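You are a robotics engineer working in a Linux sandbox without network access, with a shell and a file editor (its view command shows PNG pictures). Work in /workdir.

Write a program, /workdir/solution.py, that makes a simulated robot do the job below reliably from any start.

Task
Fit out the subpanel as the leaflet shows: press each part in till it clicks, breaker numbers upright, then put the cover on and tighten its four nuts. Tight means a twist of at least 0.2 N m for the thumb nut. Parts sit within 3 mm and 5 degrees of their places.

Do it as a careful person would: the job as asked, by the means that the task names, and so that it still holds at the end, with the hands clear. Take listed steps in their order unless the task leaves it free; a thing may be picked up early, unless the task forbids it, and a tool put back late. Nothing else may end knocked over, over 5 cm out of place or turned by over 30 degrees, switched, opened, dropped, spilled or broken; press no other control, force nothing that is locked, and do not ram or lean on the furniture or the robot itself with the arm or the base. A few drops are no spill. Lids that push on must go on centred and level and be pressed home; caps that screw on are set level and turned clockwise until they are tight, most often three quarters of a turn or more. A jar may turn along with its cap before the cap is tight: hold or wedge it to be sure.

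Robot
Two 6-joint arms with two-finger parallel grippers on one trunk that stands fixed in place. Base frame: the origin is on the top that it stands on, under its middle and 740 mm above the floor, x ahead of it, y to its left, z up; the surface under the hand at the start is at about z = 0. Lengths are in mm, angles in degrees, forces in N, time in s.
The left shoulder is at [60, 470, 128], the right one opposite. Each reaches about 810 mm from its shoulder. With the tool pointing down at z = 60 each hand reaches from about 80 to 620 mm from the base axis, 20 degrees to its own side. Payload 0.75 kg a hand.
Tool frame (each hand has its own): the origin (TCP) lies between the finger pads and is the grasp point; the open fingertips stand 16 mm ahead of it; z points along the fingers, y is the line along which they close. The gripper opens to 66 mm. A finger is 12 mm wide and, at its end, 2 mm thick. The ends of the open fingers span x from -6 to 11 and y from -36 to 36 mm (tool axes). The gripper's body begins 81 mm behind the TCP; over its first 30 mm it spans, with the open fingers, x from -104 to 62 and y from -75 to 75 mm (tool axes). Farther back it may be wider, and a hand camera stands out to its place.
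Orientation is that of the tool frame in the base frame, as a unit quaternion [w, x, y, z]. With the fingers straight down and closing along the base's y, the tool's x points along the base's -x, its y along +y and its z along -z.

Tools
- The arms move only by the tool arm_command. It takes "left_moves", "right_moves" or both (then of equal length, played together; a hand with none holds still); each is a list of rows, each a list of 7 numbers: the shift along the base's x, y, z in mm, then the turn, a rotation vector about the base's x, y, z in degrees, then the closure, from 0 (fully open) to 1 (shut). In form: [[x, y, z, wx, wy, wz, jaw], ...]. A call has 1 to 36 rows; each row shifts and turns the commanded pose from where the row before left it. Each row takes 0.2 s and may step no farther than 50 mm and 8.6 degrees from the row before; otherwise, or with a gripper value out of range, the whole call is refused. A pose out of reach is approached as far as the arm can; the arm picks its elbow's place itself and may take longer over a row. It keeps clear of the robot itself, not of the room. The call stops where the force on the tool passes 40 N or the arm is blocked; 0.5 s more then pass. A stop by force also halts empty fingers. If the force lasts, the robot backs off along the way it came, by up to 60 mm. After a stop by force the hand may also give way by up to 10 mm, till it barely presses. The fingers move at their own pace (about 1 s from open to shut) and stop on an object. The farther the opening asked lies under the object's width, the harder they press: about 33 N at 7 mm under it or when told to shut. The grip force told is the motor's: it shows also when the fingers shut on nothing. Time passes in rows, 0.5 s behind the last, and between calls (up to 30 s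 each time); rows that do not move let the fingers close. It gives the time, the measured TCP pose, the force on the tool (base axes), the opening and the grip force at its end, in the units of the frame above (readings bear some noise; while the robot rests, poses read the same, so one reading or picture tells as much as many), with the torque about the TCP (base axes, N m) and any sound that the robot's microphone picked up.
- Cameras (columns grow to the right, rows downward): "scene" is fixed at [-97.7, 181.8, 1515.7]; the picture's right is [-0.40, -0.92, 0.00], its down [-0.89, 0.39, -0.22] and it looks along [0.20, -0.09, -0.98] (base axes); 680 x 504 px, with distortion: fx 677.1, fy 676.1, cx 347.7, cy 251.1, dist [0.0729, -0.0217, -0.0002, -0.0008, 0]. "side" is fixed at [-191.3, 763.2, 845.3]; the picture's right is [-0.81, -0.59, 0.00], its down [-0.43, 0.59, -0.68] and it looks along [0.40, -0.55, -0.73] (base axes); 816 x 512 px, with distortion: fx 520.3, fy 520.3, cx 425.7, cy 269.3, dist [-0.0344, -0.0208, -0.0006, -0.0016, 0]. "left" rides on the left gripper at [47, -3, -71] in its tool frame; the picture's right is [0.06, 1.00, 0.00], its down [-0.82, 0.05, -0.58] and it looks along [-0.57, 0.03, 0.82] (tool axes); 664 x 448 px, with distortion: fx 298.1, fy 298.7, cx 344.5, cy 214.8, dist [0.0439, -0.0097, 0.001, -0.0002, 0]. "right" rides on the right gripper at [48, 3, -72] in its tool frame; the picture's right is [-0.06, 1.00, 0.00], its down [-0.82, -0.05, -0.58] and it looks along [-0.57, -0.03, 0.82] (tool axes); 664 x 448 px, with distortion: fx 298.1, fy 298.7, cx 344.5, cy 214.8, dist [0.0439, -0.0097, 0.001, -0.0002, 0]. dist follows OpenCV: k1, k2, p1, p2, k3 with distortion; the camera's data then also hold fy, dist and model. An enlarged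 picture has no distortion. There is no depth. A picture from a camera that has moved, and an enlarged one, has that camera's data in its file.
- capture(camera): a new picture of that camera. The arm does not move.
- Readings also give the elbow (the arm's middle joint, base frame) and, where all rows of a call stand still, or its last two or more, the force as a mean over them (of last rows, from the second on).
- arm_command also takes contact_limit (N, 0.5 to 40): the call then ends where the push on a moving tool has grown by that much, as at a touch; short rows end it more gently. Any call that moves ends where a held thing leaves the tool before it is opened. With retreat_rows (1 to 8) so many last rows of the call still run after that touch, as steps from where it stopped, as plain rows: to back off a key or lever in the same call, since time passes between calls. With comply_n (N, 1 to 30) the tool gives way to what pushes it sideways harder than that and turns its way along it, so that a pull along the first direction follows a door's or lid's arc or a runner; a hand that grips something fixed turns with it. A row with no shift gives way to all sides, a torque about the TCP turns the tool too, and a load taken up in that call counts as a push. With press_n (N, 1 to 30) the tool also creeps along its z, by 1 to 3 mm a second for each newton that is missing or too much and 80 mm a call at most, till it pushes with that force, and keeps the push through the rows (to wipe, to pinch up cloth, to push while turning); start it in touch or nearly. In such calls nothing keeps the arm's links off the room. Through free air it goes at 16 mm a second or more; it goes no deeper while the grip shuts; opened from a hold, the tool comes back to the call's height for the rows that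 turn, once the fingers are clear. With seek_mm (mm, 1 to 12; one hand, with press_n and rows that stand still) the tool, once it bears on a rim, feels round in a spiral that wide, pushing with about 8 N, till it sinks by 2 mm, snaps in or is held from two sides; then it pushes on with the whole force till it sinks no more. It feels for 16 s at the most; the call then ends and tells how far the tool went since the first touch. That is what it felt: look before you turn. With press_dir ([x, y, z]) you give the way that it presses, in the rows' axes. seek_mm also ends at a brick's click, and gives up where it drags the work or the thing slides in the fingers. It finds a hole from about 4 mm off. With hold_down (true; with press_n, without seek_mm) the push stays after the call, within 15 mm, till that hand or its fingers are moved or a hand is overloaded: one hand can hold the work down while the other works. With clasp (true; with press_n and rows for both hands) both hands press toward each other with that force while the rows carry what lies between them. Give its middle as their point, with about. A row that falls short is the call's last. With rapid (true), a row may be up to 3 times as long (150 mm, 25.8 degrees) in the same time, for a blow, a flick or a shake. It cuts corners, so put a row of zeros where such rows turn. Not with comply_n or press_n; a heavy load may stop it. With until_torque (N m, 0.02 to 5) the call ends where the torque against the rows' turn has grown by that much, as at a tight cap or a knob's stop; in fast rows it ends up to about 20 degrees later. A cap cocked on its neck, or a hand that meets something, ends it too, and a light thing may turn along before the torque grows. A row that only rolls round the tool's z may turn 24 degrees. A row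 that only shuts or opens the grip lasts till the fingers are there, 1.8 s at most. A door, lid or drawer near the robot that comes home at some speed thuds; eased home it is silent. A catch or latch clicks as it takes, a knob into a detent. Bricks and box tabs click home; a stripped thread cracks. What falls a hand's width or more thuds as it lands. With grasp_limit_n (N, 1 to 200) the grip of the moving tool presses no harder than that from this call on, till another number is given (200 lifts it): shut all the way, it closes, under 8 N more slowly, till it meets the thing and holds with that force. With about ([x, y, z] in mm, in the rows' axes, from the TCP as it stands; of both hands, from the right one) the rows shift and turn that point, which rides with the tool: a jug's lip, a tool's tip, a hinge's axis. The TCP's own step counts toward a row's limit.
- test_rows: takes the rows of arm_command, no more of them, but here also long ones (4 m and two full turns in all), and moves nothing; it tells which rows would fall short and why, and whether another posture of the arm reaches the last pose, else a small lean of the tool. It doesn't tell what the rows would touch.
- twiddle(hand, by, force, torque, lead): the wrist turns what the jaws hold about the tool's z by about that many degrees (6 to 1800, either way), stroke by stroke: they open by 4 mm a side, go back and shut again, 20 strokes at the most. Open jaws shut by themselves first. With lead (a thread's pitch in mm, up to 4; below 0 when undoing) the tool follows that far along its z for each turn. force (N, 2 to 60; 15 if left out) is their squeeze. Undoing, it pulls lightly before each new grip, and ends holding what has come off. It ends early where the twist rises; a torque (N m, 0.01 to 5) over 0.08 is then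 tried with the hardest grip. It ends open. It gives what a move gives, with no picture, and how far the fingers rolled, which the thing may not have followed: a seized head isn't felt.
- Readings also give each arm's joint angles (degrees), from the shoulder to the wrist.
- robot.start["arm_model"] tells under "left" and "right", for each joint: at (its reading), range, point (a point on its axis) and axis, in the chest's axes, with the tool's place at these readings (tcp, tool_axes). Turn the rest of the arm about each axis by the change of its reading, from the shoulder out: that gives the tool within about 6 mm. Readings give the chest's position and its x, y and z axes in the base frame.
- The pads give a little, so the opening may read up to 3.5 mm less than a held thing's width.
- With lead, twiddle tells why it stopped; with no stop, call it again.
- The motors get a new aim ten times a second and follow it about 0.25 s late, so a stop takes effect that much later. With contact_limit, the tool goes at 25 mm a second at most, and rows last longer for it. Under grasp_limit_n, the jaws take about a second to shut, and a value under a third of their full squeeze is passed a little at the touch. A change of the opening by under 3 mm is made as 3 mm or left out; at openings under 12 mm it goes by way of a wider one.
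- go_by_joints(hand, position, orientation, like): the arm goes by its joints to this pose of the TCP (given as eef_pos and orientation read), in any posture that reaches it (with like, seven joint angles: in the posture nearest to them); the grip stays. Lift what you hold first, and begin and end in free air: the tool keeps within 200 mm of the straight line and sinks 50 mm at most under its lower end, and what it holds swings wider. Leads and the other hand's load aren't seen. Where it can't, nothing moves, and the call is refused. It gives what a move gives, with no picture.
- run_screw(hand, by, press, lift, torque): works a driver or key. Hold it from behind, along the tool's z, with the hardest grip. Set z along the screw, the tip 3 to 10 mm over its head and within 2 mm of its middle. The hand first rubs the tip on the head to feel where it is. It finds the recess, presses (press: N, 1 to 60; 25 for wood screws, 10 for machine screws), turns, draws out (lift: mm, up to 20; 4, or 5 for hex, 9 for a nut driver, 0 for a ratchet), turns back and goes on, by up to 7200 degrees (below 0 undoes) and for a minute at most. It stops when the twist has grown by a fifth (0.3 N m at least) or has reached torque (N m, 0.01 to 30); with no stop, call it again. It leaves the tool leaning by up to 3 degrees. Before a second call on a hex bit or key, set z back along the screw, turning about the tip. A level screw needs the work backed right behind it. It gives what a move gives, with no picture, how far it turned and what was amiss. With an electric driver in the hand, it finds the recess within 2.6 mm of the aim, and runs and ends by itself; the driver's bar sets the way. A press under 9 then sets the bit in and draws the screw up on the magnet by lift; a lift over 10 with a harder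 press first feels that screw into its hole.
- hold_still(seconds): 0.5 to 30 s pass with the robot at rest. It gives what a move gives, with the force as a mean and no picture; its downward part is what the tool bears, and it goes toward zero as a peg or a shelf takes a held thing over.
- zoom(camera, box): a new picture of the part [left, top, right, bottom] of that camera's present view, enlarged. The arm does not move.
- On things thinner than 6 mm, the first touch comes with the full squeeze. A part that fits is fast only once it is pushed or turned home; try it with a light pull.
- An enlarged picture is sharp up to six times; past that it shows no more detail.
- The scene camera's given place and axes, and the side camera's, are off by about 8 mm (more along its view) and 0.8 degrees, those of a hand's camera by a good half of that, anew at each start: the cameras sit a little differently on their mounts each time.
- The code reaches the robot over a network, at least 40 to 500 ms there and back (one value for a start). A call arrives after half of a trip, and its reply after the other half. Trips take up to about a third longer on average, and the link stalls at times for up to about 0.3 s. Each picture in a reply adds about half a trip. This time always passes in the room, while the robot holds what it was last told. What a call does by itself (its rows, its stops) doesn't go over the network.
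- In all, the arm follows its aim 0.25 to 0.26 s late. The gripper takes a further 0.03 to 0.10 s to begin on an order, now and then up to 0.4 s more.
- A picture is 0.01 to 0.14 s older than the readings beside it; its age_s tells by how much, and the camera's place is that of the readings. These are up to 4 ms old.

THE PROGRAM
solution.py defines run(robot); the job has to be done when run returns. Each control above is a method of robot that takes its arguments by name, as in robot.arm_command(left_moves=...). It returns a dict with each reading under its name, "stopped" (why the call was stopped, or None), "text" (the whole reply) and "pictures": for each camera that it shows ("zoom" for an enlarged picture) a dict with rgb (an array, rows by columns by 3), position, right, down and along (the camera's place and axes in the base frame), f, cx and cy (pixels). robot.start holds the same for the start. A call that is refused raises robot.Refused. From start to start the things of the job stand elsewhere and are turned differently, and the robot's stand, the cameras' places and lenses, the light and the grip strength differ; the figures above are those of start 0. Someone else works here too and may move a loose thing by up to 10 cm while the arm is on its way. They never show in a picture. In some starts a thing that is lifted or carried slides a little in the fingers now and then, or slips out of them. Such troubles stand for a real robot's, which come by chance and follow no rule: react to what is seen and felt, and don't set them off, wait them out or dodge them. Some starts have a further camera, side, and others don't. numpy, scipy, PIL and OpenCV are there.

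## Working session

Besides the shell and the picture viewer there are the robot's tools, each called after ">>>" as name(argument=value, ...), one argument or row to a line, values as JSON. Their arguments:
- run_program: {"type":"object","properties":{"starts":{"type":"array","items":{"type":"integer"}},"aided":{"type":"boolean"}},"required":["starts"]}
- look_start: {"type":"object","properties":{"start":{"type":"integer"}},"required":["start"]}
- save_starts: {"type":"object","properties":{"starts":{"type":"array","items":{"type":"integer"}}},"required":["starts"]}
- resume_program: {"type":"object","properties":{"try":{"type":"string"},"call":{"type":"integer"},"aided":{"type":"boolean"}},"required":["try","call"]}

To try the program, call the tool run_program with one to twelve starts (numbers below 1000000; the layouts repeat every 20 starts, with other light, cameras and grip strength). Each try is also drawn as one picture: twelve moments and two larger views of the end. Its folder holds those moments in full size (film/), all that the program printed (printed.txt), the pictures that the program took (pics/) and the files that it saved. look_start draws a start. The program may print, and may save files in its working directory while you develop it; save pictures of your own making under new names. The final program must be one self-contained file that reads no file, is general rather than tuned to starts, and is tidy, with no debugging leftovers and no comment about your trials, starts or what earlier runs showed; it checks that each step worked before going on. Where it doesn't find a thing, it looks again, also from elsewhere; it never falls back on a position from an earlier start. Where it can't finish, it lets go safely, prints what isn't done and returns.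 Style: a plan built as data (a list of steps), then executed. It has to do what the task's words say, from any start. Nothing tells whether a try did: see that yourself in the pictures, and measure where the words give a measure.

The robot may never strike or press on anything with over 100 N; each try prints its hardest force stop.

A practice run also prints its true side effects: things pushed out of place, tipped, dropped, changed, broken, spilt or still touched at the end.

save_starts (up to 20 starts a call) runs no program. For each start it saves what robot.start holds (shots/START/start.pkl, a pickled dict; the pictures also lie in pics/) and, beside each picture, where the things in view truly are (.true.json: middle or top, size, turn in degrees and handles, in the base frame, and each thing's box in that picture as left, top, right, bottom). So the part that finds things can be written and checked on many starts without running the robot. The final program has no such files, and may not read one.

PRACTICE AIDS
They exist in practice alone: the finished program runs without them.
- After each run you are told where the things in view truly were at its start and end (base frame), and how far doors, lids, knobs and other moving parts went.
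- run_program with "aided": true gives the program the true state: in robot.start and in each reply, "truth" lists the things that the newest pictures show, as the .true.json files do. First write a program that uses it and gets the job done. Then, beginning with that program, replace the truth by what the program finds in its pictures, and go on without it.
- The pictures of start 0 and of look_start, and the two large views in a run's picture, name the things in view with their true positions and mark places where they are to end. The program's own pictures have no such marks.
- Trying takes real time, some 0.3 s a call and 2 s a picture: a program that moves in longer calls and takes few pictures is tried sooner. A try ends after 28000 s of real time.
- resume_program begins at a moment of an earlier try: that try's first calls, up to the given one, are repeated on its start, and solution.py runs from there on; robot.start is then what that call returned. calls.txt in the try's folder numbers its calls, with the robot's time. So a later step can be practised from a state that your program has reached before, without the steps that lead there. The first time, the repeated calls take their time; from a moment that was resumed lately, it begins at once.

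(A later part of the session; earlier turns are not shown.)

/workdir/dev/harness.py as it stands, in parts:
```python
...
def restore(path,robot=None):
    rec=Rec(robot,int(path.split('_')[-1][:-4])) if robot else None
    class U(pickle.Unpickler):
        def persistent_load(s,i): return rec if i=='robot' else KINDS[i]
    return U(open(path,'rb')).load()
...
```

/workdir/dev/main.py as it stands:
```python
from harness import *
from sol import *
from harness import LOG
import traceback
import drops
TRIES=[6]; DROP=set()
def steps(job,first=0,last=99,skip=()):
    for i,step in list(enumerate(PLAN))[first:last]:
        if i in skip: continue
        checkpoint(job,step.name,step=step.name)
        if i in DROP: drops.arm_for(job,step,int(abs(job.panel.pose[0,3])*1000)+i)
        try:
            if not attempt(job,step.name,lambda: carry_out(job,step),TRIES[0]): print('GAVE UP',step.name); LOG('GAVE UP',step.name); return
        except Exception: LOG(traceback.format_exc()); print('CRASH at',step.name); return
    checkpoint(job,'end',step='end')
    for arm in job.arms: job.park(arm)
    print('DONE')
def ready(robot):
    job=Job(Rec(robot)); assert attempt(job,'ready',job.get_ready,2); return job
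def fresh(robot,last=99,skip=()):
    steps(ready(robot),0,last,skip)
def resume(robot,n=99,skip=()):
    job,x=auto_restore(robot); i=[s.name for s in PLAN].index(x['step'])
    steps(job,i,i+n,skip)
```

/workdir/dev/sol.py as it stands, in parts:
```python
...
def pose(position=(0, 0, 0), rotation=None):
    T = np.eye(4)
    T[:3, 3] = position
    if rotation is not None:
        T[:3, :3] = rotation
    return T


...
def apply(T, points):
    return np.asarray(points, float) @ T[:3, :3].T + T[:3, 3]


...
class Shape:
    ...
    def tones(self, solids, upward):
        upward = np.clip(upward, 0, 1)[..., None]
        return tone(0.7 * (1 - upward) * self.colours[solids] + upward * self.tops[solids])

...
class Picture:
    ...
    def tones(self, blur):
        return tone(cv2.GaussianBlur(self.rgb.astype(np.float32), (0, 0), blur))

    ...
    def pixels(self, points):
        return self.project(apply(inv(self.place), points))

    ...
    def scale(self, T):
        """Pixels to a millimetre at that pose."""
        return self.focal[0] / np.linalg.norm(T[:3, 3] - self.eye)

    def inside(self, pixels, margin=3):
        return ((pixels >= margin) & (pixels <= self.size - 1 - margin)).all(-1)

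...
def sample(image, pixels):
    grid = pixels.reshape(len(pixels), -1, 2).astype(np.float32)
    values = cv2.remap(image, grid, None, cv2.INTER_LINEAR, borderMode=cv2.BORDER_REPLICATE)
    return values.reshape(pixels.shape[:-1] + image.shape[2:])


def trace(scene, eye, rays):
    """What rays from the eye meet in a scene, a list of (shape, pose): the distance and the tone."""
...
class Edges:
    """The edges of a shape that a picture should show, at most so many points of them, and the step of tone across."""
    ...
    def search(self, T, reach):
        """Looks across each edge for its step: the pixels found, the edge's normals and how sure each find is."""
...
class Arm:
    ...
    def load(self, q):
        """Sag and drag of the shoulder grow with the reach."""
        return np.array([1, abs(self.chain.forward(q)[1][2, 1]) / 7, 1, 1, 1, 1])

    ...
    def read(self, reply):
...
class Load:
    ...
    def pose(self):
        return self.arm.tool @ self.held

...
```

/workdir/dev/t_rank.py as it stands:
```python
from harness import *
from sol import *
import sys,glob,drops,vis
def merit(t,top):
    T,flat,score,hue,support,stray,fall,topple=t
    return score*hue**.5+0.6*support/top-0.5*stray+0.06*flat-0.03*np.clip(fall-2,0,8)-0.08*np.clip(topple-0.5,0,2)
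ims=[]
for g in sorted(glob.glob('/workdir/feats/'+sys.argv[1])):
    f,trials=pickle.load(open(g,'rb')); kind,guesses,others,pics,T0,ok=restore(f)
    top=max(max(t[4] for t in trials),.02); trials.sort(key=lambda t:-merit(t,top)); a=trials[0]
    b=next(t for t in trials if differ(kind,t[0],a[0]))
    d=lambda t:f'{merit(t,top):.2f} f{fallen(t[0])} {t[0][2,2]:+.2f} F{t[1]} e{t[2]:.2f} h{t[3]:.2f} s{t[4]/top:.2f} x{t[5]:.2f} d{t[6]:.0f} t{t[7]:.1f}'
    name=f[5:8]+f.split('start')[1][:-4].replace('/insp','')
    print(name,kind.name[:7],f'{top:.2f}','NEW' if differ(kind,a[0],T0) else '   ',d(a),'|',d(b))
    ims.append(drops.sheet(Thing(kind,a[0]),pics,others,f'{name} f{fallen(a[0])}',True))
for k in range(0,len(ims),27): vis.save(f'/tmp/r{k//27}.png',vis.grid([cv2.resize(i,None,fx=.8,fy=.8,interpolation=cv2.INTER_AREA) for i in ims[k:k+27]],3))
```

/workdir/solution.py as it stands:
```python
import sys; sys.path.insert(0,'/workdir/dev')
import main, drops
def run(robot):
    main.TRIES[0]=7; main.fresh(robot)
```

```bash
cd /workdir; sed -n 258,325p src/f_job.py; cat src/d_arm.py
```

```text
            self.stand_up(thing)

    # -------- picking and putting down

    def spot(self, arm, thing):
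        """Measures a thing that is to be picked with the hand's camera."""
        picture, kind, others, old = arm.look(), thing.kind, self.scene(thing), thing.pose
        spread = (8, 8, 0.7, 0.3, 0.3, 8 if kind.period or fallen(old) == 1 else 0.01)
        T, score = measure([picture], kind, old, spread, others, (18, 12, 8, 5, 3, 2))
        if score < 0.6:
            T, score = max((T, score), measure([picture], kind, slid(picture, kind, old, 15, others), spread, others,
                                               (12, 8, 5, 3, 2, 2)), key=lambda trial: trial[1])
        LOG("spot", kind.name, score, hue_match(picture, kind, T, others), gap(old, T))  #DBG
        thing.lost = score < 0.4
        if thing.lost:
            raise Failed(f"the {kind.name} is not where it was")
        middle = apply(old, kind.shape.centre)
        thing.pose = level(*apply(T, kind.shape.centre)[:2], gap(old, T)[5], middle[2]) @ pose(-middle) @ old

    def pick(self, thing, hold):
        """Looks at a thing from close by and closes the fingers on it."""
        kind, arm, back = thing.kind, hold.arm, max(60, 115 - hold.tool[2, 3])
        self.use(arm)
        arm.jaw, thing.pose = OPEN, hold.pose
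        view = arm.leaned(hold.tool @ pose((0, 0, -back)))
        points = apply(view, hand_points(OPEN))
        view = shifted(view, 0, 0, max(Relief(self.scene(), points, 24).lift(points) + 15, 0))
        arm.travel(shifted(view, 0, 0, 15), CRUISE)
        arm.reset(view)
        self.spot(arm, thing)
        goal = thing.pose @ hold.grasp
        arm.jaw = hold.opening
        if goal[2, 2] > -0.97:
            arm.glide(shifted(goal, 0, 0, 40), self.scene())
        arm.slide(shifted(goal, 0, 0, 24))
        arm.settle(shifted(goal, 0, 0, 24), (2, 2, 5, 2, 2, 2), (0, 0, TIP), 3)
        stopped = arm.slide(shifted(goal, 0, 0, 1), speed=10, free=False)
        if not (stopped or arm.tool[2, 3] > goal[2, 3] + 5 and arm.force[2] > 5):
            arm.settle(goal, (1.5, 1.5, 1.5, 2, 2, 2), (0, 0, TIP), 3)
            arm.grip(0)
        LOG("gripped", kind.name, arm.opening, six(inv(goal) @ arm.tool))  #DBG
        if arm.jaw or not -4.5 < arm.opening - hold.width < 3:
            self.misses.append(hold.tool)
            thing.lost = True
            raise Failed(f"the fingers missed the {kind.name}")
        arm.holding = arm.opening
        self.load = load = Load(thing, hold, inv(arm.tool) @ thing.pose, arm.clicks)
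        picture, others = arm.look(), self.scene(thing)
        load.held[1, 3] = inv(hold.grasp)[1, 3]
        before = load.held  #DBG
        standing, score = load.seen(picture, others, (1.5, 0.3, 0.05, 0.05, 0.05, 1 if kind.period else 0.01))
        load.held = standing if score > 0.4 else load.held
        loose, load.score = load.seen(picture, others, self.play(kind))
        load.bias = inv(load.held) @ loose if load.score > 0.4 else load.bias
        LOG("standing", load.score, six(inv(before) @ load.held), six(load.bias))  #DBG
        return load

    @staticmethod
    def play(kind):
        """How far a thing may slide and turn between the pads."""
        return 3, 0.3, 3, 1, 6, 1 if kind.period else 0.01

    def check_load(self, load):
        """Looks whether the thing has slid in the fingers."""
        seen, score = load.seen(load.arm.look(), self.scene(load.thing), self.play(load.thing.kind))
        held, points = seen @ inv(load.bias), load.thing.kind.shape.points
        moved = np.linalg.norm(apply(held, points) - apply(load.held, points), axis=1).max()
        LOG("hold", load.thing.kind.name, score, moved, six(inv(load.held) @ held))  #DBG


# ---------------------------------------------------------------- the arms

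DOWN = pose(rotation=np.diag([-1.0, 1.0, -1.0]))
OPEN, TIP = 66.0, 16.0
PADS = np.array([2.0, 0, TIP - 4])  # where the fingers hold a thing, in the tool frame
FINGER = (48, 48, 50)
GRAIN = np.repeat([0.1, 0.01], 3)  # of a row's numbers; what rounding drops is carried over to the next row
STIFFNESS = np.array([1.4, 4.7, 4.4, 0.9, 1.3, 0.42])  # N m for a degree by which a joint trails its command


def finger_section(z, opening, side):
    """The four corners of a finger's cross-section at z along the tool."""
    back = TIP - z
    return [(x, side * (opening / 2 + 0.078 * back + y), z)
            for y in (0, min(1.5 + 0.274 * back, 22)) for x in (-1.4 - 0.319 * back, 8.5 + 0.226 * back + 7 * (z < -43))]


@lru_cache(64)
def finger_shape(opening):
    spans = ((TIP, -28, 1), (-28, -40, 0), (-40, -46, 0), (-46, -70, 0))
    return Shape([(np.array(finger_section(a, opening, side) + finger_section(b, opening, side)), FINGER, weight)
                  for side in (1, -1) for a, b, weight in spans], spacing=2.0)


@lru_cache(64)
def hand_points(opening):
    """Points on the outside of the fingers, the camera and the gripper's body, in the tool frame."""
    sections = np.array([finger_section(z, opening, side) for z in np.r_[TIP:-75:-7] for side in (1, -1)])
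    fingers = np.vstack([sections.reshape(-1, 3), (sections[:, 0::2] + sections[:, 1::2]).reshape(-1, 3) / 2])
    body = np.mgrid[-100:58:5j, -71:71:5j, -77:-170:3j].reshape(3, -1).T
    return np.vstack([fingers, body, [(60, y, -62) for y in (-20, 0, 20)]])


class Chain:
    """The kinematics of one arm."""

    STRETCH = 598.0

    def __init__(self, model, chest):
        self.real = [j for j, axis in enumerate(model["axis"]) if np.any(axis)]
        self.axes, self.points = unit(np.array(model["axis"])[self.real]), np.array(model["point"])[self.real]
        self.rest, self.range = np.array(model["at"])[self.real], np.array(model["range"])[self.real]
        self.chest, self.tool = chest, pose(model["tcp"], square(model["tool_axes"]))
        self.shoulder, self.wrist = apply(chest, self.points[1]), apply(inv(self.tool), self.points[4])

    def forward(self, q):
        """The tool's pose, and how it shifts and turns for a degree of each joint."""
        T, axes, points = self.chest, [], []
        turns = Rotation.from_rotvec(self.axes * (q - self.rest)[:, None], degrees=True).as_matrix()
        for axis, point, R in zip(self.axes, self.points, turns):
            axes.append(T[:3, :3] @ axis)
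            points.append(apply(T, point))
            T = T @ pose(point - R @ point, R)
        T = T @ self.tool
        return T, np.c_[np.radians(np.cross(axes, T[:3, 3] - np.array(points))), axes].T

    def solve(self, goal, q):
        for _ in range(20):
            T, J = self.forward(q)
            miss = gap(T, goal)
            if np.abs(miss).max() < 0.005:
                break
            step = np.linalg.solve(J.T @ J + 1e-3 * np.eye(6), J.T @ miss)
            q = q + step * min(1, 25 / np.abs(step).max())
        return q

    def span(self, goal):
        return np.linalg.norm(apply(goal, self.wrist) - self.shoulder)

    def joints(self, goal):
        """Joint angles for a pose with the elbow up and the wrist bent, or None if it is out of reach."""
        if not 170 < self.span(goal) <= self.STRETCH:
            return None
        now, then = self.points[4] - self.points[1], apply(goal, self.wrist) - self.shoulder
        swing = np.degrees(np.arctan2(then[1], then[0]) - np.arctan2(now[1], now[0])) * self.axes[0, 2]
        q = np.array([self.rest[0] + swing, 20, 80, 0, 80, 0])
        T, J = self.forward(q)
        q[5] = gap(T, goal)[3:] @ J[3:, 5]
        q = (self.solve(goal, q) + 180) % 360 - 180
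        inside = np.all(q > self.range[:, 0] + 4) and np.all(q < self.range[:, 1] - 4) and abs(q[3]) < 90 and q[4] > 18
        return q if inside and np.abs(gap(self.forward(q)[0], goal)).max() < 0.1 else None

    def leaned(self, goal, about, least):
        """The pose, leaning back to the shoulder about a point of the tool as far as it has to for the arm to reach."""
        across, pivot = unit(np.cross(goal[:3, 3] - self.shoulder, (0, 0, 1))), apply(goal, about)
        leans = (pose(pivot, turn(across * a)) @ pose(-pivot) @ goal for a in np.arange(least, 55, 0.5))
        return next((T for T in leans if self.span(T) <= self.STRETCH), goal)


class Failed(Exception):
    """A move or a step did not work."""


class Arm:
    """One arm. Its true joint angles are its readings plus offsets. Friction keeps each joint behind its
    command by a lead of sag + drag while it moves up and sag - drag while it moves down; both are learnt."""

    def __init__(self, robot, side):
        start = robot.start
        self.robot, self.side, self.sign = robot, side, 1 if side == "left" else -1
        self.chain = Chain(start["arm_model"][side], pose(start["chest position"], square(start["chest axes"])))
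        self.q, self.opening, self.jaw = self.chain.rest, start[side + "_grip_width"], OPEN
        self.offsets, self.base, self.residue, self.tints = np.zeros(6), np.eye(4), np.zeros(6), []
        self.told_mount = inv(self.chain.forward(self.q)[0]) @ Picture(start["pictures"][side]).place
        self.mount = self.seen_mount = self.told_mount
        self.aim, self.aim_known, self.reply, self.clicks, self.holding = self.q, False, start, 0, 0.0
        self.leads = np.array([[0, 0.25], [-0.95, 0.6], [-0.5, 0.45], [0, 0.1], [0, 0.15], [0, 0.25]], float)
        self.doubt = np.tile(np.diag([0.3, 0.1]) ** 2, (6, 1, 1))

    def placed(self, q):
        """The true pose of the tool at these readings."""
        return self.base @ self.chain.forward(q + self.offsets)[0]

    @property
    def tool(self):
        return self.placed(self.q)

    def joints(self, goal):
        """The readings at which the tool truly has this pose, or None."""
        q = self.chain.joints(inv(self.base) @ goal)
        return None if q is None else q - self.offsets

    def leaned(self, goal, about=(0, 0, 0), least=0):
        return self.base @ self.chain.leaned(inv(self.base) @ goal, about, least)

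    def needed(self, goal):
        """The readings for a pose, which leans and rolls if the arm gets there no other way."""
        for least, roll in product(range(0, 50, 4), (0, 8, -8)):
            if (q := self.joints(self.leaned(goal @ level(0, 0, roll), least=least))) is not None:
                return q
        raise Failed(f"the {self.side} arm can't reach {goal[:3, 3].round()}")

    def near(self, goal, q):
        """The readings for a pose, or a leaning one if that is too far, that lie nearest to q."""
        return self.chain.solve(inv(self.base) @ self.leaned(goal), q + self.offsets) - self.offsets

    def load(self, q):
        """Sag and drag of the shoulder grow with the reach."""
        return np.array([1, abs(self.chain.forward(q)[1][2, 1]) / 7, 1, 1, 1, 1])

    def lead(self, q, direction=0):
        return self.load(q) * (self.leads[:, 0] + self.leads[:, 1] * direction)

    def rates(self, point):
        """How a point that rides with the tool shifts and turns for a degree of each joint."""
        J = self.chain.forward(self.q + self.offsets)[1]
        J[:3] += np.radians(np.cross(J[3:].T, self.tool[:3, :3] @ point)).T
        return J

    @property
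    def force(self):
        return np.array(self.reply.get(self.side + "_mean force", self.reply[self.side + "_force"]))

    def read(self, reply):
        self.reply, self.opening = reply, reply[self.side + "_grip_width"]
        self.clicks += any(line.startswith("heard") and "snap" in line for line in reply["text"].splitlines())
        w, x, y, z = reply[self.side + "_orientation"]
        told = pose(reply[self.side + "_eef_pos"], Rotation.from_quat((x, y, z, w)).as_matrix())
        q = np.array(reply[self.side + "_joint angles"])[self.chain.real]
        T, J = self.chain.forward(q)
        self.q = q + np.linalg.solve(J.T @ J + 2 * np.eye(6), J.T @ gap(T, told))
        return reply

    def look(self):
        picture = Picture(self.robot.capture(camera=self.side)["pictures"][self.side])
        self.q = self.chain.solve(picture.place @ inv(self.told_mount), self.q)
        picture.place, picture.hand = self.tool @ self.mount, [(finger_shape(round(self.opening * 2) / 2), self.tool)]
        self.tints = [*self.tints, picture.tint][:9]
        picture.tint = np.median(self.tints, axis=0)
        return picture

    def call(self, control, **arguments):
        """Runs a control that moves the arm. Returns why it stopped or fell short, or None."""
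        try:
            reply = self.read(control(**arguments))
        except self.robot.Refused as refusal:
            self.aim, self.aim_known = self.q + self.lead(self.q), False
            raise Failed(f"the {self.side} arm refuses: {refusal}") from refusal
        stopped = reply["stopped"] or next((line for line in reply["text"].splitlines() if "out of reach" in line), None)
        if stopped:
            self.aim, self.aim_known = self.q + self.lead(self.q), False
        if self.holding and self.opening < self.holding - 4:
            self.holding = 0.0
            raise Failed(f"the {self.side} hand lost what it held")
        return stopped

    def reset(self, goal):
        """Goes to a pose in free air by a call that also makes the commanded pose known again."""
        q = self.needed(goal)
        T = self.chain.forward(q + self.lead(q))[0]
        x, y, z, w = Rotation.from_matrix(T[:3, :3]).as_quat()
        if not self.call(self.robot.go_by_joints, hand=self.side, position=T[:3, 3].tolist(), orientation=[w, x, y, z],
                         like=self.reply[self.side + "_joint angles"]):
            self.aim, self.aim_known = q + self.lead(q), True
        LOG("reset", self.aim - self.q, gap(goal, self.tool))  #DBG

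    def send(self, aims, **options):
        """Plays joint commands, one to a row. Returns why the arm stopped short, or None."""
        for first in range(0, len(aims), 36):
            poses = [self.chain.forward(q)[0] for q in [self.aim, *aims[first:first + 36]]]
            totals = np.cumsum([self.residue, *(gap(a, b) for a, b in zip(poses, poses[1:]))], axis=0)
            sent = np.round(totals / GRAIN) * GRAIN
            self.residue = totals[-1] - sent[-1]
            rows = [[*map(float, step.round(2)), 1 - self.jaw / OPEN] for step in np.diff([0 * GRAIN, *sent[1:]], axis=0)]
            self.aim = aims[first:first + 36][-1]
            if stopped := self.call(self.robot.arm_command, **{self.side + "_moves": rows}, **options):
                return stopped
        return None

    def learn(self, before, asked):
        """Updates sag and drag from where the joints came to rest after a move."""
        moved, lead, (T, J) = self.q - before, self.aim - self.q, self.chain.forward(self.q)
        if self.chain.span(T) > 565:  # nearly stretched, the elbow may lag with hardly any effect on the tool
            idle = np.linalg.svd(J * np.array([[1], [1], [1], [5], [5], [5]]))[2][-1]
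            lead -= idle / idle[2] * (lead - self.lead(self.q, np.sign(asked)))[2]
        lead /= self.load(self.q)
        wander = 0.04 + np.array([0, 0.012, 0.008, 0, 0.003, 0]) * np.abs(moved[1:3]).sum()
        for j in range(6):
            self.doubt[j] += np.diag([wander[j], 0.4 * wander[j]]) ** 2
            h = np.array([1, np.sign(asked[j])])
            surprise, variance = lead[j] - h @ self.leads[j], h @ self.doubt[j] @ h + 0.13 ** 2
            if h[1] and surprise ** 2 < 2 + 9 * variance and (moved[j] * h[1] > 0.12 or surprise * h[1] > 0):
                gain = self.doubt[j] @ h / variance
                self.leads[j] += gain * surprise
                self.leads[j, 1] = np.clip(self.leads[j, 1], 0.05, 1.5)
                self.doubt[j] -= np.outer(gain, h @ self.doubt[j])

    def follow(self, path, speed=45.0, free=True, spin=7.8, **options):
        """Moves through these readings, at most speed mm and spin degrees a row, and eases into the last.
        free says that nothing should be in the way."""
        before, aims, points = self.q, [], np.array([self.q, *path])
        asked = np.where(np.abs(np.diff(points, axis=0)) > 0.05, np.diff(points, axis=0), 0)
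        idle = ~asked.any(0) & (np.abs(points[-1] - self.q) < 0.05)
        fine = np.array([self.aim, *(q + np.where(idle, self.aim - self.q, self.lead(q, np.sign(move)))
                                     for a, b, move in zip(points, points[1:], asked) for q in np.linspace(a, b, 7)[1:])])
        poses = [self.chain.forward(q)[0] for q in fine]
        gaps = np.array([gap(a, b) for a, b in zip(poses, poses[1:])])
        rows = np.maximum(np.linalg.norm(gaps[:, :3], axis=1) / speed, np.linalg.norm(gaps[:, 3:], axis=1) / spin)
        clock = np.r_[0, np.cumsum(rows + 1e-9)]
        ease = [t for t in clock[-1] - np.array([0.55, 0.15]) if t > 0.1] + [clock[-1]]
        for t in [*np.linspace(0, ease[0], int(np.ceil(ease[0])) + 1)[1:], *ease[1:]]:
            aims.append(np.array([np.interp(t, clock, column) for column in fine.T]))
        stopped = self.send(aims, **options, **({"rapid": True} if spin > 8 else {}))
        if free and stopped:
            raise Failed(stopped)
        if free and self.aim_known:
            self.learn(before, asked[-1])
        return stopped

    def line(self, start, goal):
        """Readings along a straight line between two poses of about the same turn."""
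        way = gap(start, goal)
        shares = np.linspace(0, 1, int(np.linalg.norm(way[:3]) / 30) + 2)[1:]
        poses = [pose(start[:3, 3] + s * way[:3], turn(s * way[3:]) @ start[:3, :3]) for s in shares]
        return [self.needed(T) for T in poses]

    def slide(self, goal, **options):
        return self.follow(self.line(self.tool, goal), **options)

    def rise(self, by, **options):
        """Goes straight up into free air."""
        goal = shifted(self.tool, 0, 0, by)
        self.slide(goal, **options)
        if not self.aim_known:
            self.reset(goal)

    def travel(self, goal, height):
        """Goes up to the height, across and down to the goal. In a wide swing it draws the hand in."""
        here = self.tool
        above = shifted(goal, 0, 0, max(height - goal[2, 3], 0))
        path = self.line(here, shifted(here, 0, 0, height - here[2, 3])) if here[2, 3] < height - 3 else []
        first, last = path[-1] if path else self.q, self.needed(above)
        ends = np.array([self.placed(first)[:3, 3], self.placed(last)[:3, 3]])
        for share in np.linspace(0, 1, int(np.linalg.norm(ends[1] - ends[0]) / 50) + 2)[1:-1]:
            q = first + share * (last - first)
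            T = self.placed(q)
            out = (ends[0] + share * (ends[1] - ends[0]) - self.chain.shoulder) * (1, 1, 0)
            drawn = np.clip(np.linalg.norm(out) - 400, 0, 2 * abs(last[0] - first[0])) * np.sin(np.pi * share)
            path.append(self.near(shifted(T, *(-drawn * unit(out))), q))
        self.follow(path + [last] + (self.line(above, goal) if goal[2, 3] < height else []))

    def glide(self, goal, scene, cargo=()):
        """Goes to the goal on a straight course, unhurried, and keeps the hand and these points of the tool's
        frame just clear of the scene on the way."""
        here, last = self.tool, self.needed(goal)
        way = goal[:3, 3] - here[:3, 3]
        shares = np.linspace(0, 1, int(max(np.linalg.norm(way[:2]) / 20, np.abs(last - self.q).max() / 12)) + 2)
        guesses = self.q + shares[:, None] * (last - self.q)
        stations = [pose(here[:3, 3] + share * way, self.placed(q)[:3, :3]) for share, q in zip(shares, guesses)]
        body = np.vstack([hand_points(round(max(self.opening, self.jaw))), *cargo])
        points = np.array([apply(T, body) for T in stations])
        lifts = np.maximum(Relief(scene, points.reshape(-1, 3), 24).lift(points) + 22, 0)
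        lifts = (lifts - 0.8 * np.linalg.norm(way[:2]) * np.abs(shares - shares[:, None])).max(1)
        stations = [shifted(T, 0, 0, lift) for T, lift in zip(stations, lifts)]
        path = self.line(here, stations[0]) if lifts[0] > 1 else []
        path += [self.near(T, q) for T, q in zip(stations[1:], guesses[1:])]
        self.follow(path + (self.line(stations[-1], goal) if lifts[-1] > 1 else []), 22)

    def settle(self, goal, within, point=(0, 0, 0), tries=6):
        """Nudges the joints till a point that rides with the tool is within (shifts and turns) of where the goal
        has it. Joints stick and slip, so each nudge moves only those that are worth the scatter."""
        for attempt in range(tries + 1):
            miss = gap(self.tool @ pose(point), goal @ pose(point)) / within
            LOG("settle", self.side, miss * within)  #DBG
            if np.abs(miss).max() < 1 or attempt == tries:
                return miss * within
            J, choices = self.rates(point) / np.array(within)[:, None], []
            for chosen in np.array(list(np.ndindex((2,) * 6)), bool)[1:]:
                step = np.zeros(6)
                step[chosen] = np.linalg.lstsq(J[:, chosen], miss, rcond=None)[0]
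                scatter = 0.1 + np.maximum(0.2 - np.abs(step), 0) + (0, 0.15 * (step[1] < 0), 0, 0, 0, 0)
                cost = ((miss - J @ step) ** 2).sum() + ((J * scatter)[:, chosen] ** 2).sum() + 0.02 * step @ step
                choices.append((cost, step))
            self.follow([self.q + min(choices, key=lambda choice: choice[0])[1]])

    def push(self, newtons, point, direction=(0, 0, -1)):
        """Presses at a point that rides with the tool, by commanding each joint ahead as far as its share of the
        force bends it. With no force the arm only takes its load off."""
        bend = np.degrees(self.rates(point)[:3].T @ direction) * newtons / 1000 / STIFFNESS
        aim = self.q + self.lead(self.q, np.clip(bend / 0.2, -1, 1)) + bend
        way = gap(self.chain.forward(self.aim)[0], self.chain.forward(aim)[0])
        return self.send([*np.linspace(self.aim, aim, int(np.linalg.norm(way[:3]) / 8) + 3)[1:], aim, aim, aim])

    def grip(self, opening):
        self.jaw, self.holding = float(np.clip(opening, 0, OPEN)), 0.0
        self.send([self.aim])

    def find_mount(self, backdrops):
        """Finds the camera's true place on the gripper from the open fingers in its picture. The brightest of
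        several pictures of them shows them best."""
        picture, tool, shape, trials = copy(self.look()), self.tool, finger_shape(OPEN), []
        picture.rgb, picture.hand = np.max([picture.rgb, *backdrops], 0), []
        for depth in (-12, -6, 0, 6, 12):
            T = sweep(picture, shape, tool @ pose((0, 0, depth)), 45)
            trials.append(fit([picture], shape, pose(T[:3, 3], tool[:3, :3]), (5, 5, 5, 0.5, 0.5, 0.5), (),
                              (20, 14, 8, 5, 3, 3), pose(self.mount[:3, 3]), tool))
        T, score, _ = max(trials, key=lambda trial: trial[1])
        LOG("fingers", self.side, score, six(inv(self.mount) @ inv(T) @ picture.place))  #DBG
        if score < 0.5:
            raise Failed(f"the {self.side} camera does not show the fingers")
        self.mount = self.seen_mount = inv(T) @ picture.place


def calibrate(arms, views, panel):
    """Sets the arms' joint offsets and camera mounts so that all views of the panel agree; returns its pose.
    A view is (arm, readings, the panel's pose in the camera's frame, the covariance of that pose)."""
    spread = np.tile([1, 1, 1, 2.5, 1.5, 3, 0.6, 0.6, 0.8, 0.4, 0.4, 0.4, 0.7, 0.7, 1, 0.2, 0.2, 0.01], len(arms))
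    floor = np.diag([0.15, 0.15, 0.15, 0.05, 0.05, 0.04]) ** 2
    weights = [np.linalg.cholesky(np.linalg.inv(0.25 * covariance + floor)).T for *_, covariance in views]

    def misses(x):
        for arm, values in zip(arms, (x[3:] * spread).reshape(len(arms), -1)):
            arm.offsets, arm.mount = values[:6], arm.seen_mount @ nudge(values[6:12])
            arm.base = pose(arm.chain.shoulder) @ nudge(values[12:]) @ pose(-arm.chain.shoulder)
        back = inv(level(*x[:3]))
        return np.concatenate([x[3:], *(weight @ six(back @ arm.placed(q) @ arm.mount @ T)
                                        for (arm, q, T, _), weight in zip(views, weights))])

    x = np.r_[panel[:2, 3], yaw_of(panel), np.zeros(len(spread))]
    x = least_squares(misses, x, loss="soft_l1", f_scale=2, ftol=1e-4).x
    LOG("calib", x[:3], (x[3:] * spread).reshape(len(arms), -1), np.abs(misses(x)[len(spread):]).reshape(-1, 6).max(1))  #DBG
    misses(x)
    return level(*x[:3])
```

```bash
cd /workdir; cat > /tmp/mkfinal031.py <<'E'
import glob
text=''.join(open(f).read() for f in sorted(glob.glob('/workdir/src_031/[a-z]*_*.py')))
open('/workdir/solution.py','w').write(''.join(l for l in text.splitlines(True) if '#DBG' not in l))
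E
cp solution.py dev/stub_whole.py; python /tmp/mkfinal031.py; python -c "
import ast;ast.parse(open('/workdir/solution.py').read());print('ok')"; grep -n "LOG\|CHECKPOINT" solution.py; wc solution.py; cat dev/stub_drops.py; cat dev/ed.py
```

```text
ok
  2004  13627 108335 solution.py
import sys; sys.path.insert(0,'/workdir/dev')
import main
def run(robot):
    main.TRIES[0]=4
    main.DROP.update(range(19))
    main.fresh(robot,10,skip=(2,))
def sub(f,a,b,n=1):
    f='/workdir/src/'+f
    s=open(f).read(); assert s.count(a)>=1,(f,a); assert n!=1 or s.count(a)==1,(f,a,s.count(a)); open(f,'w').write(s.replace(a,b))
def between(f,a,b,text):
    f='/workdir/src/'+f
    s=open(f).read(); i=s.index(a); j=s.index(b,i+1) if b else len(s); open(f,'w').write(s[:i]+text+s[j:])
```

```bash
cd /workdir/dev; python t_rank.py '*' 2>&1 | cut -c1-150
```

```text
Traceback (most recent call last):
  File "/workdir/dev/t_rank.py", line 9, in <module>
    f,trials=pickle.load(open(g,'rb')); kind,guesses,others,pics,T0,ok=restore(f)
                                                                       ~~~~~~~^^^
  File "/workdir/dev/harness.py", line 38, in restore
    return U(open(path,'rb')).load()
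             ~~~~^^^^^^^^^^^
FileNotFoundError: [Errno 2] No such file or directory: 'runs/027_start10/insp_100.pkl'
```

```bash
cd /workdir; python dev/t_rank.py '*' 2>&1 | cut -c1-150
```

```text
02710_100 bushing 0.02     0.99 f1 +0.46 F0 e0.63 h0.93 s0.63 x0.00 d0 t0.0 | 0.66 f1 +0.06 F0 e0.46 h0.93 s0.57 x0.26 d0 t0.1
02710_188 bushing 0.02 NEW 0.08 f1 -0.00 F1 e0.21 h0.80 s-0.29 x0.00 d0 t0.0 | -0.00 f1 +0.00 F1 e0.06 h0.80 s-0.20 x0.00 d0 t0.0
02710_741 bushing 0.02     0.53 f1 +0.30 F0 e0.38 h0.87 s0.30 x0.00 d0 t0.7 | 0.45 f1 -0.00 F1 e0.05 h0.85 s0.59 x0.02 d0 t0.0
02712_101 bushing 0.07     1.39 f0 +1.00 F1 e0.83 h0.92 s0.96 x0.10 d0 t0.0 | 0.92 f1 +0.50 F0 e0.41 h0.90 s0.90 x0.00 d0 t0.0
02712_151 bushing 0.10     1.50 f0 +1.00 F1 e0.94 h0.91 s1.00 x0.11 d0 t0.0 | 0.97 f1 +0.50 F0 e0.42 h0.85 s0.98 x0.00 d0 t0.0
02712_183 bushing 0.03     1.16 f1 +0.11 F0 e0.67 h0.96 s1.00 x0.19 d0 t0.2 | 0.82 f1 -0.12 F0 e0.45 h0.94 s0.66 x0.03 d0 t0.5
02713_104 bushing 0.06     1.45 f0 +1.00 F1 e0.89 h0.89 s0.99 x0.10 d0 t0.0 | 0.89 f2 -1.00 F1 e0.51 h0.89 s0.73 x0.19 d0 t0.0
02713_170 bushing 0.08     1.45 f0 +1.00 F1 e0.88 h0.92 s0.99 x0.10 d0 t0.0 | 1.11 f1 +0.68 F0 e0.57 h0.87 s0.96 x0.00 d0 t0.4
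02713_236 neutral 0.08     1.00 f0 +1.00 F1 e0.53 h0.84 s0.98 x0.26 d-0 t0.0 | 0.79 f2 -1.00 F0 e0.55 h0.96 s0.84 x0.50 d0 t0.0
02713_304 ground  0.02     0.19 f0 +1.00 F0 e0.67 h0.61 s-0.35 x0.24 d0 t0.0 | -3.01 f1 +0.33 F0 e0.23 h0.29 s-4.97 x0.00 d0 t2.8
02713_339 ground  0.02     0.71 f0 +1.00 F1 e0.62 h0.67 s0.47 x0.29 d-0 t0.0 | -1.85 f0 +0.78 F0 e0.34 h0.55 s-3.24 x0.00 d0 t3.7
02713_469 lug cov 0.22     1.33 f1 -0.00 F1 e0.84 h0.91 s0.95 x0.20 d0 t0.0 | 1.08 f1 -0.19 F0 e0.86 h0.89 s0.90 x0.33 d0 t1.8
02714_1106 bushing 0.02 NEW 0.43 f1 +0.35 F0 e0.48 h0.83 s0.05 x0.04 d2 t0.7 | 0.26 f1 +0.00 F1 e0.09 h0.82 s0.27 x0.07 d0 t0.0
02714_287 bushing 0.02 NEW 0.61 f1 +0.31 F0 e0.35 h0.91 s0.48 x0.00 d0 t0.6 | 0.48 f1 -0.00 F1 e0.06 h0.91 s0.60 x0.00 d0 t0.0
02714_407 bushing 0.02 NEW 0.99 f1 +0.13 F0 e0.63 h0.92 s0.70 x0.08 d0 t0.2 | 0.86 f1 +0.32 F0 e0.49 h0.94 s0.65 x0.00 d0 t0.7
02714_854 bushing 0.02 NEW 1.05 f1 +0.09 F0 e0.75 h0.87 s0.60 x0.02 d0 t0.3 | 0.79 f1 +0.34 F0 e0.49 h0.91 s0.56 x0.00 d0 t0.7
02714_983 bushing 0.02 NEW 0.62 f1 +0.34 F0 e0.14 h0.94 s0.82 x0.00 d0 t0.6 | 0.60 f1 -0.00 F1 e0.00 h0.95 s0.89 x0.00 d0 t0.0
02931_199 ground  0.02     0.42 f0 +1.00 F1 e0.65 h0.72 s-0.19 x0.15 d-0 t0.0 | -3.15 f1 +0.39 F0 e0.38 h0.39 s-5.43 x0.20 d0 t0.8
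02933_263 lug cov 0.41     1.16 f0 +1.00 F0 e0.76 h0.73 s0.85 x0.00 d1 t0.0 | 1.10 f1 +0.00 F1 e0.52 h0.73 s1.00 x0.00 d0 t0.0
02933_284 lug cov 0.16     1.13 f0 +1.00 F1 e0.65 h0.73 s0.86 x0.00 d0 t0.0 | 0.95 f1 +0.06 F0 e0.42 h0.73 s0.99 x0.00 d0 t0.4
02933_573 thumb n 0.07     1.04 f0 +1.00 F1 e0.56 h0.77 s0.82 x0.00 d0 t0.0 | 0.94 f1 +0.45 F0 e0.38 h0.87 s1.00 x0.00 d0 t0.7
02936_175 neutral 0.07 NEW 0.98 f0 +1.00 F1 e0.46 h0.89 s0.98 x0.21 d-0 t0.0 | 0.82 f2 -1.00 F0 e0.49 h0.97 s0.87 x0.37 d0 t0.0
02936_199 neutral 0.02     0.47 f1 -0.00 F1 e0.51 h0.93 s-0.14 x0.00 d0 t0.0 | 0.07 f1 -0.00 F1 e0.22 h0.90 s-0.22 x0.12 d-0 t0.0
02936_221 neutral 0.07     1.20 f0 +1.00 F1 e0.66 h0.92 s1.00 x0.18 d0 t0.0 | 0.91 f2 -1.00 F0 e0.66 h0.96 s0.81 x0.44 d0 t0.0
02937_117 bushing 0.05     1.41 f0 +1.00 F1 e0.88 h0.90 s0.98 x0.14 d0 t0.0 | 0.82 f2 -1.00 F0 e0.61 h0.87 s0.90 x0.32 d6 t0.0
02938_303 red bre 0.15     1.32 f0 +1.00 F1 e0.81 h0.89 s0.98 x0.19 d0 t0.0 | 1.07 f0 +1.00 F1 e0.66 h0.88 s0.90 x0.30 d-0 t0.0
02938_657 thumb n 0.12     1.24 f1 -0.00 F1 e0.72 h0.91 s0.95 x0.16 d0 t0.0 | 0.82 f1 -0.00 F1 e0.40 h0.90 s0.86 x0.26 d0 t0.0
02938_701 thumb n 0.15     1.29 f0 +1.00 F1 e0.72 h0.82 s0.97 x0.00 d0 t0.0 | 0.99 f2 -1.00 F1 e0.47 h0.88 s1.00 x0.21 d0 t0.0
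02939_179 neutral 0.09 NEW 1.11 f0 +1.00 F0 e0.64 h0.91 s0.97 x0.16 d1 t0.0 | 0.81 f2 -0.82 F0 e0.57 h0.93 s0.45 x0.00 d2 t0.5
02939_200 neutral 0.02     0.65 f1 +0.00 F1 e0.45 h0.92 s0.27 x0.00 d-0 t0.0 | 0.24 f1 +0.03 F0 e0.19 h0.85 s0.22 x0.13 d1 t0.1
02939_244 neutral 0.06     0.99 f0 +1.00 F1 e0.48 h0.78 s0.99 x0.17 d-0 t0.0 | 0.62 f2 -0.97 F0 e0.54 h0.95 s0.58 x0.49 d0 t0.4
03040_137 thumb n 0.20     1.36 f0 +1.00 F1 e0.75 h0.91 s0.97 x0.00 d0 t0.0 | 1.00 f2 -1.00 F1 e0.46 h0.93 s1.00 x0.21 d0 t0.0
03040_242 thumb n 0.19     1.13 f1 -0.00 F1 e0.61 h0.93 s0.99 x0.23 d0 t0.0 | 0.97 f1 +0.43 F0 e0.48 h0.90 s0.96 x0.12 d1 t0.6
03040_263 thumb n 0.16     1.23 f1 -0.00 F1 e0.75 h0.93 s0.94 x0.23 d0 t0.0 | 0.86 f1 +0.00 F1 e0.43 h0.93 s0.83 x0.23 d0 t0.0
03040_313 thumb n 0.15     1.33 f0 +1.00 F1 e0.73 h0.89 s0.99 x0.03 d0 t0.0 | 1.00 f2 -1.00 F1 e0.47 h0.94 s1.00 x0.22 d0 t0.0
03042_143 thumb n 0.12 NEW 1.03 f0 +0.88 F0 e0.50 h0.82 s0.99 x0.00 d0 t0.7 | 0.87 f2 -1.00 F1 e0.35 h0.82 s0.99 x0.21 d0 t0.0
03042_163 thumb n 0.21     1.24 f0 +1.00 F1 e0.66 h0.91 s0.97 x0.05 d0 t0.0 | 0.97 f2 -1.00 F1 e0.46 h0.92 s1.00 x0.27 d0 t0.0
03042_286 thumb n 0.16     1.13 f2 -1.00 F1 e0.62 h0.91 s0.99 x0.21 d0 t0.0 | 0.89 f0 +1.00 F1 e0.58 h0.88 s0.92 x0.53 d0 t0.0
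03043_140 thumb n 0.15     1.16 f0 +1.00 F1 e0.63 h0.87 s0.93 x0.09 d0 t0.0 | 0.92 f2 -1.00 F1 e0.41 h0.86 s1.00 x0.24 d0 t0.0
03043_266 thumb n 0.07     1.05 f0 +1.00 F1 e0.48 h0.80 s1.00 x0.08 d0 t0.0 | 0.86 f1 +0.35 F0 e0.41 h0.79 s0.93 x0.10 d0 t0.7
03043_350 red bre 0.15     1.24 f0 +1.00 F1 e0.68 h0.93 s1.00 x0.16 d0 t0.0 | 0.98 f0 +1.00 F1 e0.53 h0.93 s0.92 x0.30 d0 t0.0
03043_356 thumb n 0.16 NEW 0.97 f1 -0.52 F0 e0.39 h0.91 s0.99 x0.00 d0 t0.3 | 0.88 f1 +0.00 F1 e0.47 h0.93 s1.00 x0.30 d0 t1.7
03044_139 thumb n 0.13 NEW 1.24 f2 -1.00 F1 e0.76 h0.85 s0.98 x0.21 d0 t0.0 | 1.02 f0 +0.77 F0 e0.46 h0.87 s1.00 x0.00 d0 t0.5
03045_143 thumb n 0.11     1.15 f0 +1.00 F1 e0.65 h0.79 s0.93 x0.08 d0 t0.0 | 0.93 f2 -1.00 F1 e0.42 h0.82 s1.00 x0.23 d0 t0.0
03045_257 thumb n 0.13     1.14 f0 +1.00 F1 e0.59 h0.83 s0.95 x0.05 d0 t0.0 | 0.88 f2 -1.00 F1 e0.37 h0.84 s1.00 x0.23 d0 t0.0
03045_291 thumb n 0.40     1.14 f0 +1.00 F1 e0.67 h0.69 s0.91 x0.06 d0 t0.0 | 1.02 f1 +0.64 F0 e0.50 h0.73 s1.00 x0.00 d0 t0.1
03045_313 thumb n 0.18     1.24 f0 +1.00 F1 e0.65 h0.90 s0.93 x0.00 d0 t0.0 | 0.99 f2 -1.00 F1 e0.46 h0.91 s1.00 x0.21 d0 t0.0
03047_139 thumb n 0.19     1.25 f0 +1.00 F1 e0.64 h0.89 s0.96 x0.00 d0 t0.0 | 0.96 f2 -1.00 F1 e0.43 h0.91 s1.00 x0.21 d0 t0.0
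03047_262 thumb n 0.17     1.14 f2 -1.00 F1 e0.63 h0.90 s0.97 x0.19 d0 t0.0 | 0.93 f0 +1.00 F1 e0.61 h0.90 s0.91 x0.50 d0 t0.0
03150_123 bushing 0.05     1.40 f0 +1.00 F1 e0.86 h0.90 s0.96 x0.10 d0 t0.0 | 0.93 f1 +0.49 F0 e0.40 h0.88 s0.93 x0.00 d0 t0.1
03152_102 bushing 0.05     1.24 f0 +1.00 F0 e0.90 h0.91 s0.70 x0.08 d1 t0.0 | 0.97 f2 -0.70 F0 e0.43 h0.83 s1.00 x0.00 d0 t0.7
03152_315 double  0.16 NEW 1.41 f0 +1.00 F1 e0.82 h0.94 s1.00 x0.09 d0 t0.0 | 1.01 f0 +1.00 F1 e0.51 h0.93 s0.92 x0.17 d-0 t0.0
03152_402 double  0.17 NEW 1.41 f0 +1.00 F1 e0.83 h0.94 s1.00 x0.10 d0 t0.0 | 1.04 f0 +1.00 F1 e0.52 h0.93 s0.94 x0.17 d-0 t0.0
03153_293 lug cov 0.19     1.10 f0 +1.00 F1 e0.67 h0.72 s0.79 x0.00 d0 t0.0 | 0.93 f1 -0.00 F1 e0.36 h0.72 s0.95 x0.01 d0 t0.0
03153_326 lug cov 0.20 NEW 1.10 f0 +1.00 F1 e0.64 h0.73 s0.82 x0.00 d0 t0.0 | 0.92 f1 +0.00 F1 e0.36 h0.73 s0.92 x0.01 d0 t0.0
03153_347 lug cov 0.26     1.15 f1 +0.00 F1 e0.63 h0.88 s1.00 x0.19 d0 t0.0 | 1.14 f1 +0.00 F1 e0.59 h0.89 s1.00 x0.14 d0 t0.0
03153_368 lug cov 0.21 NEW 0.81 f2 -1.00 F1 e0.55 h0.75 s0.86 x0.48 d-0 t0.0 | 0.79 f0 +1.00 F1 e0.68 h0.76 s0.78 x0.66 d0 t0.0
03155_178 neutral 0.08     1.17 f0 +1.00 F0 e0.63 h0.92 s1.00 x0.07 d2 t0.0 | 0.98 f2 -1.00 F0 e0.66 h0.96 s0.80 x0.30 d0 t0.0
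03156_200 ground  0.02     1.23 f0 +1.00 F1 e0.80 h0.68 s1.00 x0.18 d0 t0.0 | -2.10 f1 +0.12 F0 e0.18 h0.24 s-3.33 x0.25 d0 t1.3
03158_187 neutral 0.30 NEW 1.27 f1 +0.00 F1 e0.69 h0.90 s0.96 x0.04 d0 t0.0 | 1.09 f2 -0.85 F0 e0.60 h0.87 s0.95 x0.00 d3 t0.0
03158_240 neutral 0.15     1.07 f1 -0.00 F1 e0.48 h0.95 s0.92 x0.01 d0 t0.0 | 0.99 f1 -0.66 F0 e0.45 h0.91 s1.00 x0.00 d0 t1.0
```

```bash
cd /workdir; cp dev/sol.py dev/sol_wip.py; cat > dev/t_feat2.py <<'E'
"""adds trial features (gain, amount) to feats -> feats2/"""
from harness import *
from sol import *
import sys,glob
os.makedirs('/workdir/feats2',exist_ok=True)
def scatter(seen,keys):
    labels=np.unique(keys,axis=0,return_inverse=True)[1].ravel()
    means=np.stack([np.bincount(labels,c) for c in seen.T],1)/np.bincount(labels)[:,None]
    return np.linalg.norm(seen-means[labels],axis=1).mean()
for g in sorted(glob.glob('/workdir/feats/*')):
    f,trials=pickle.load(open(g,'rb')); kind,guesses,others,pics,T0,ok=restore('/workdir/'+f)
    place=np.median([apply(t[0],kind.shape.centre) for t in trials],0); wins=[]
    for p in pics:
        r=1.6*kind.shape.radius*p.scale(pose(place)); px=p.pixels(place)+np.mgrid[-1:1:90j,-1:1:90j].reshape(2,-1).T*r
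        px=px[p.inside(px)]; rays=p.rays(px); d,e=trace(others+p.hand,p.eye,rays); seen=sample(p.tones(0.7),px)
        wins.append((p,rays,d,e,seen,scatter(seen,np.round(e/.04))))
    out=[]
    for t in trials:
        gains,am=[],[]
        for p,rays,d,e,seen,null in wins:
            d2,e2=trace([(kind.shape,t[0])],p.eye,rays); mine=d2<d
            gains.append((null-scatter(seen,np.round(np.where(mine[:,None],e2+10,e)/.04)),null))
            E=Edges(p,kind.shape,t[0],others)
            if len(E.points)<2: am.append(0); continue
            goal,n,sure=E.search(t[0],3); am.append((sure*E.weights).sum())
        out.append((*t,*np.mean(gains,0),np.mean(am)))
    pickle.dump((f,out),open(g.replace('feats','feats2'),'wb')); print(f,flush=True)
E
(cd dev; nohup python t_feat2.py > /tmp/feat2.log 2>&1 &); sleep 20; cat /tmp/feat2.log
```

```text
runs/027_start10/insp_100.pkl
runs/027_start10/insp_188.pkl
runs/027_start10/insp_741.pkl
runs/027_start12/insp_101.pkl
runs/027_start12/insp_151.pkl
runs/027_start12/insp_183.pkl
runs/027_start13/insp_104.pkl
runs/027_start13/insp_170.pkl
```

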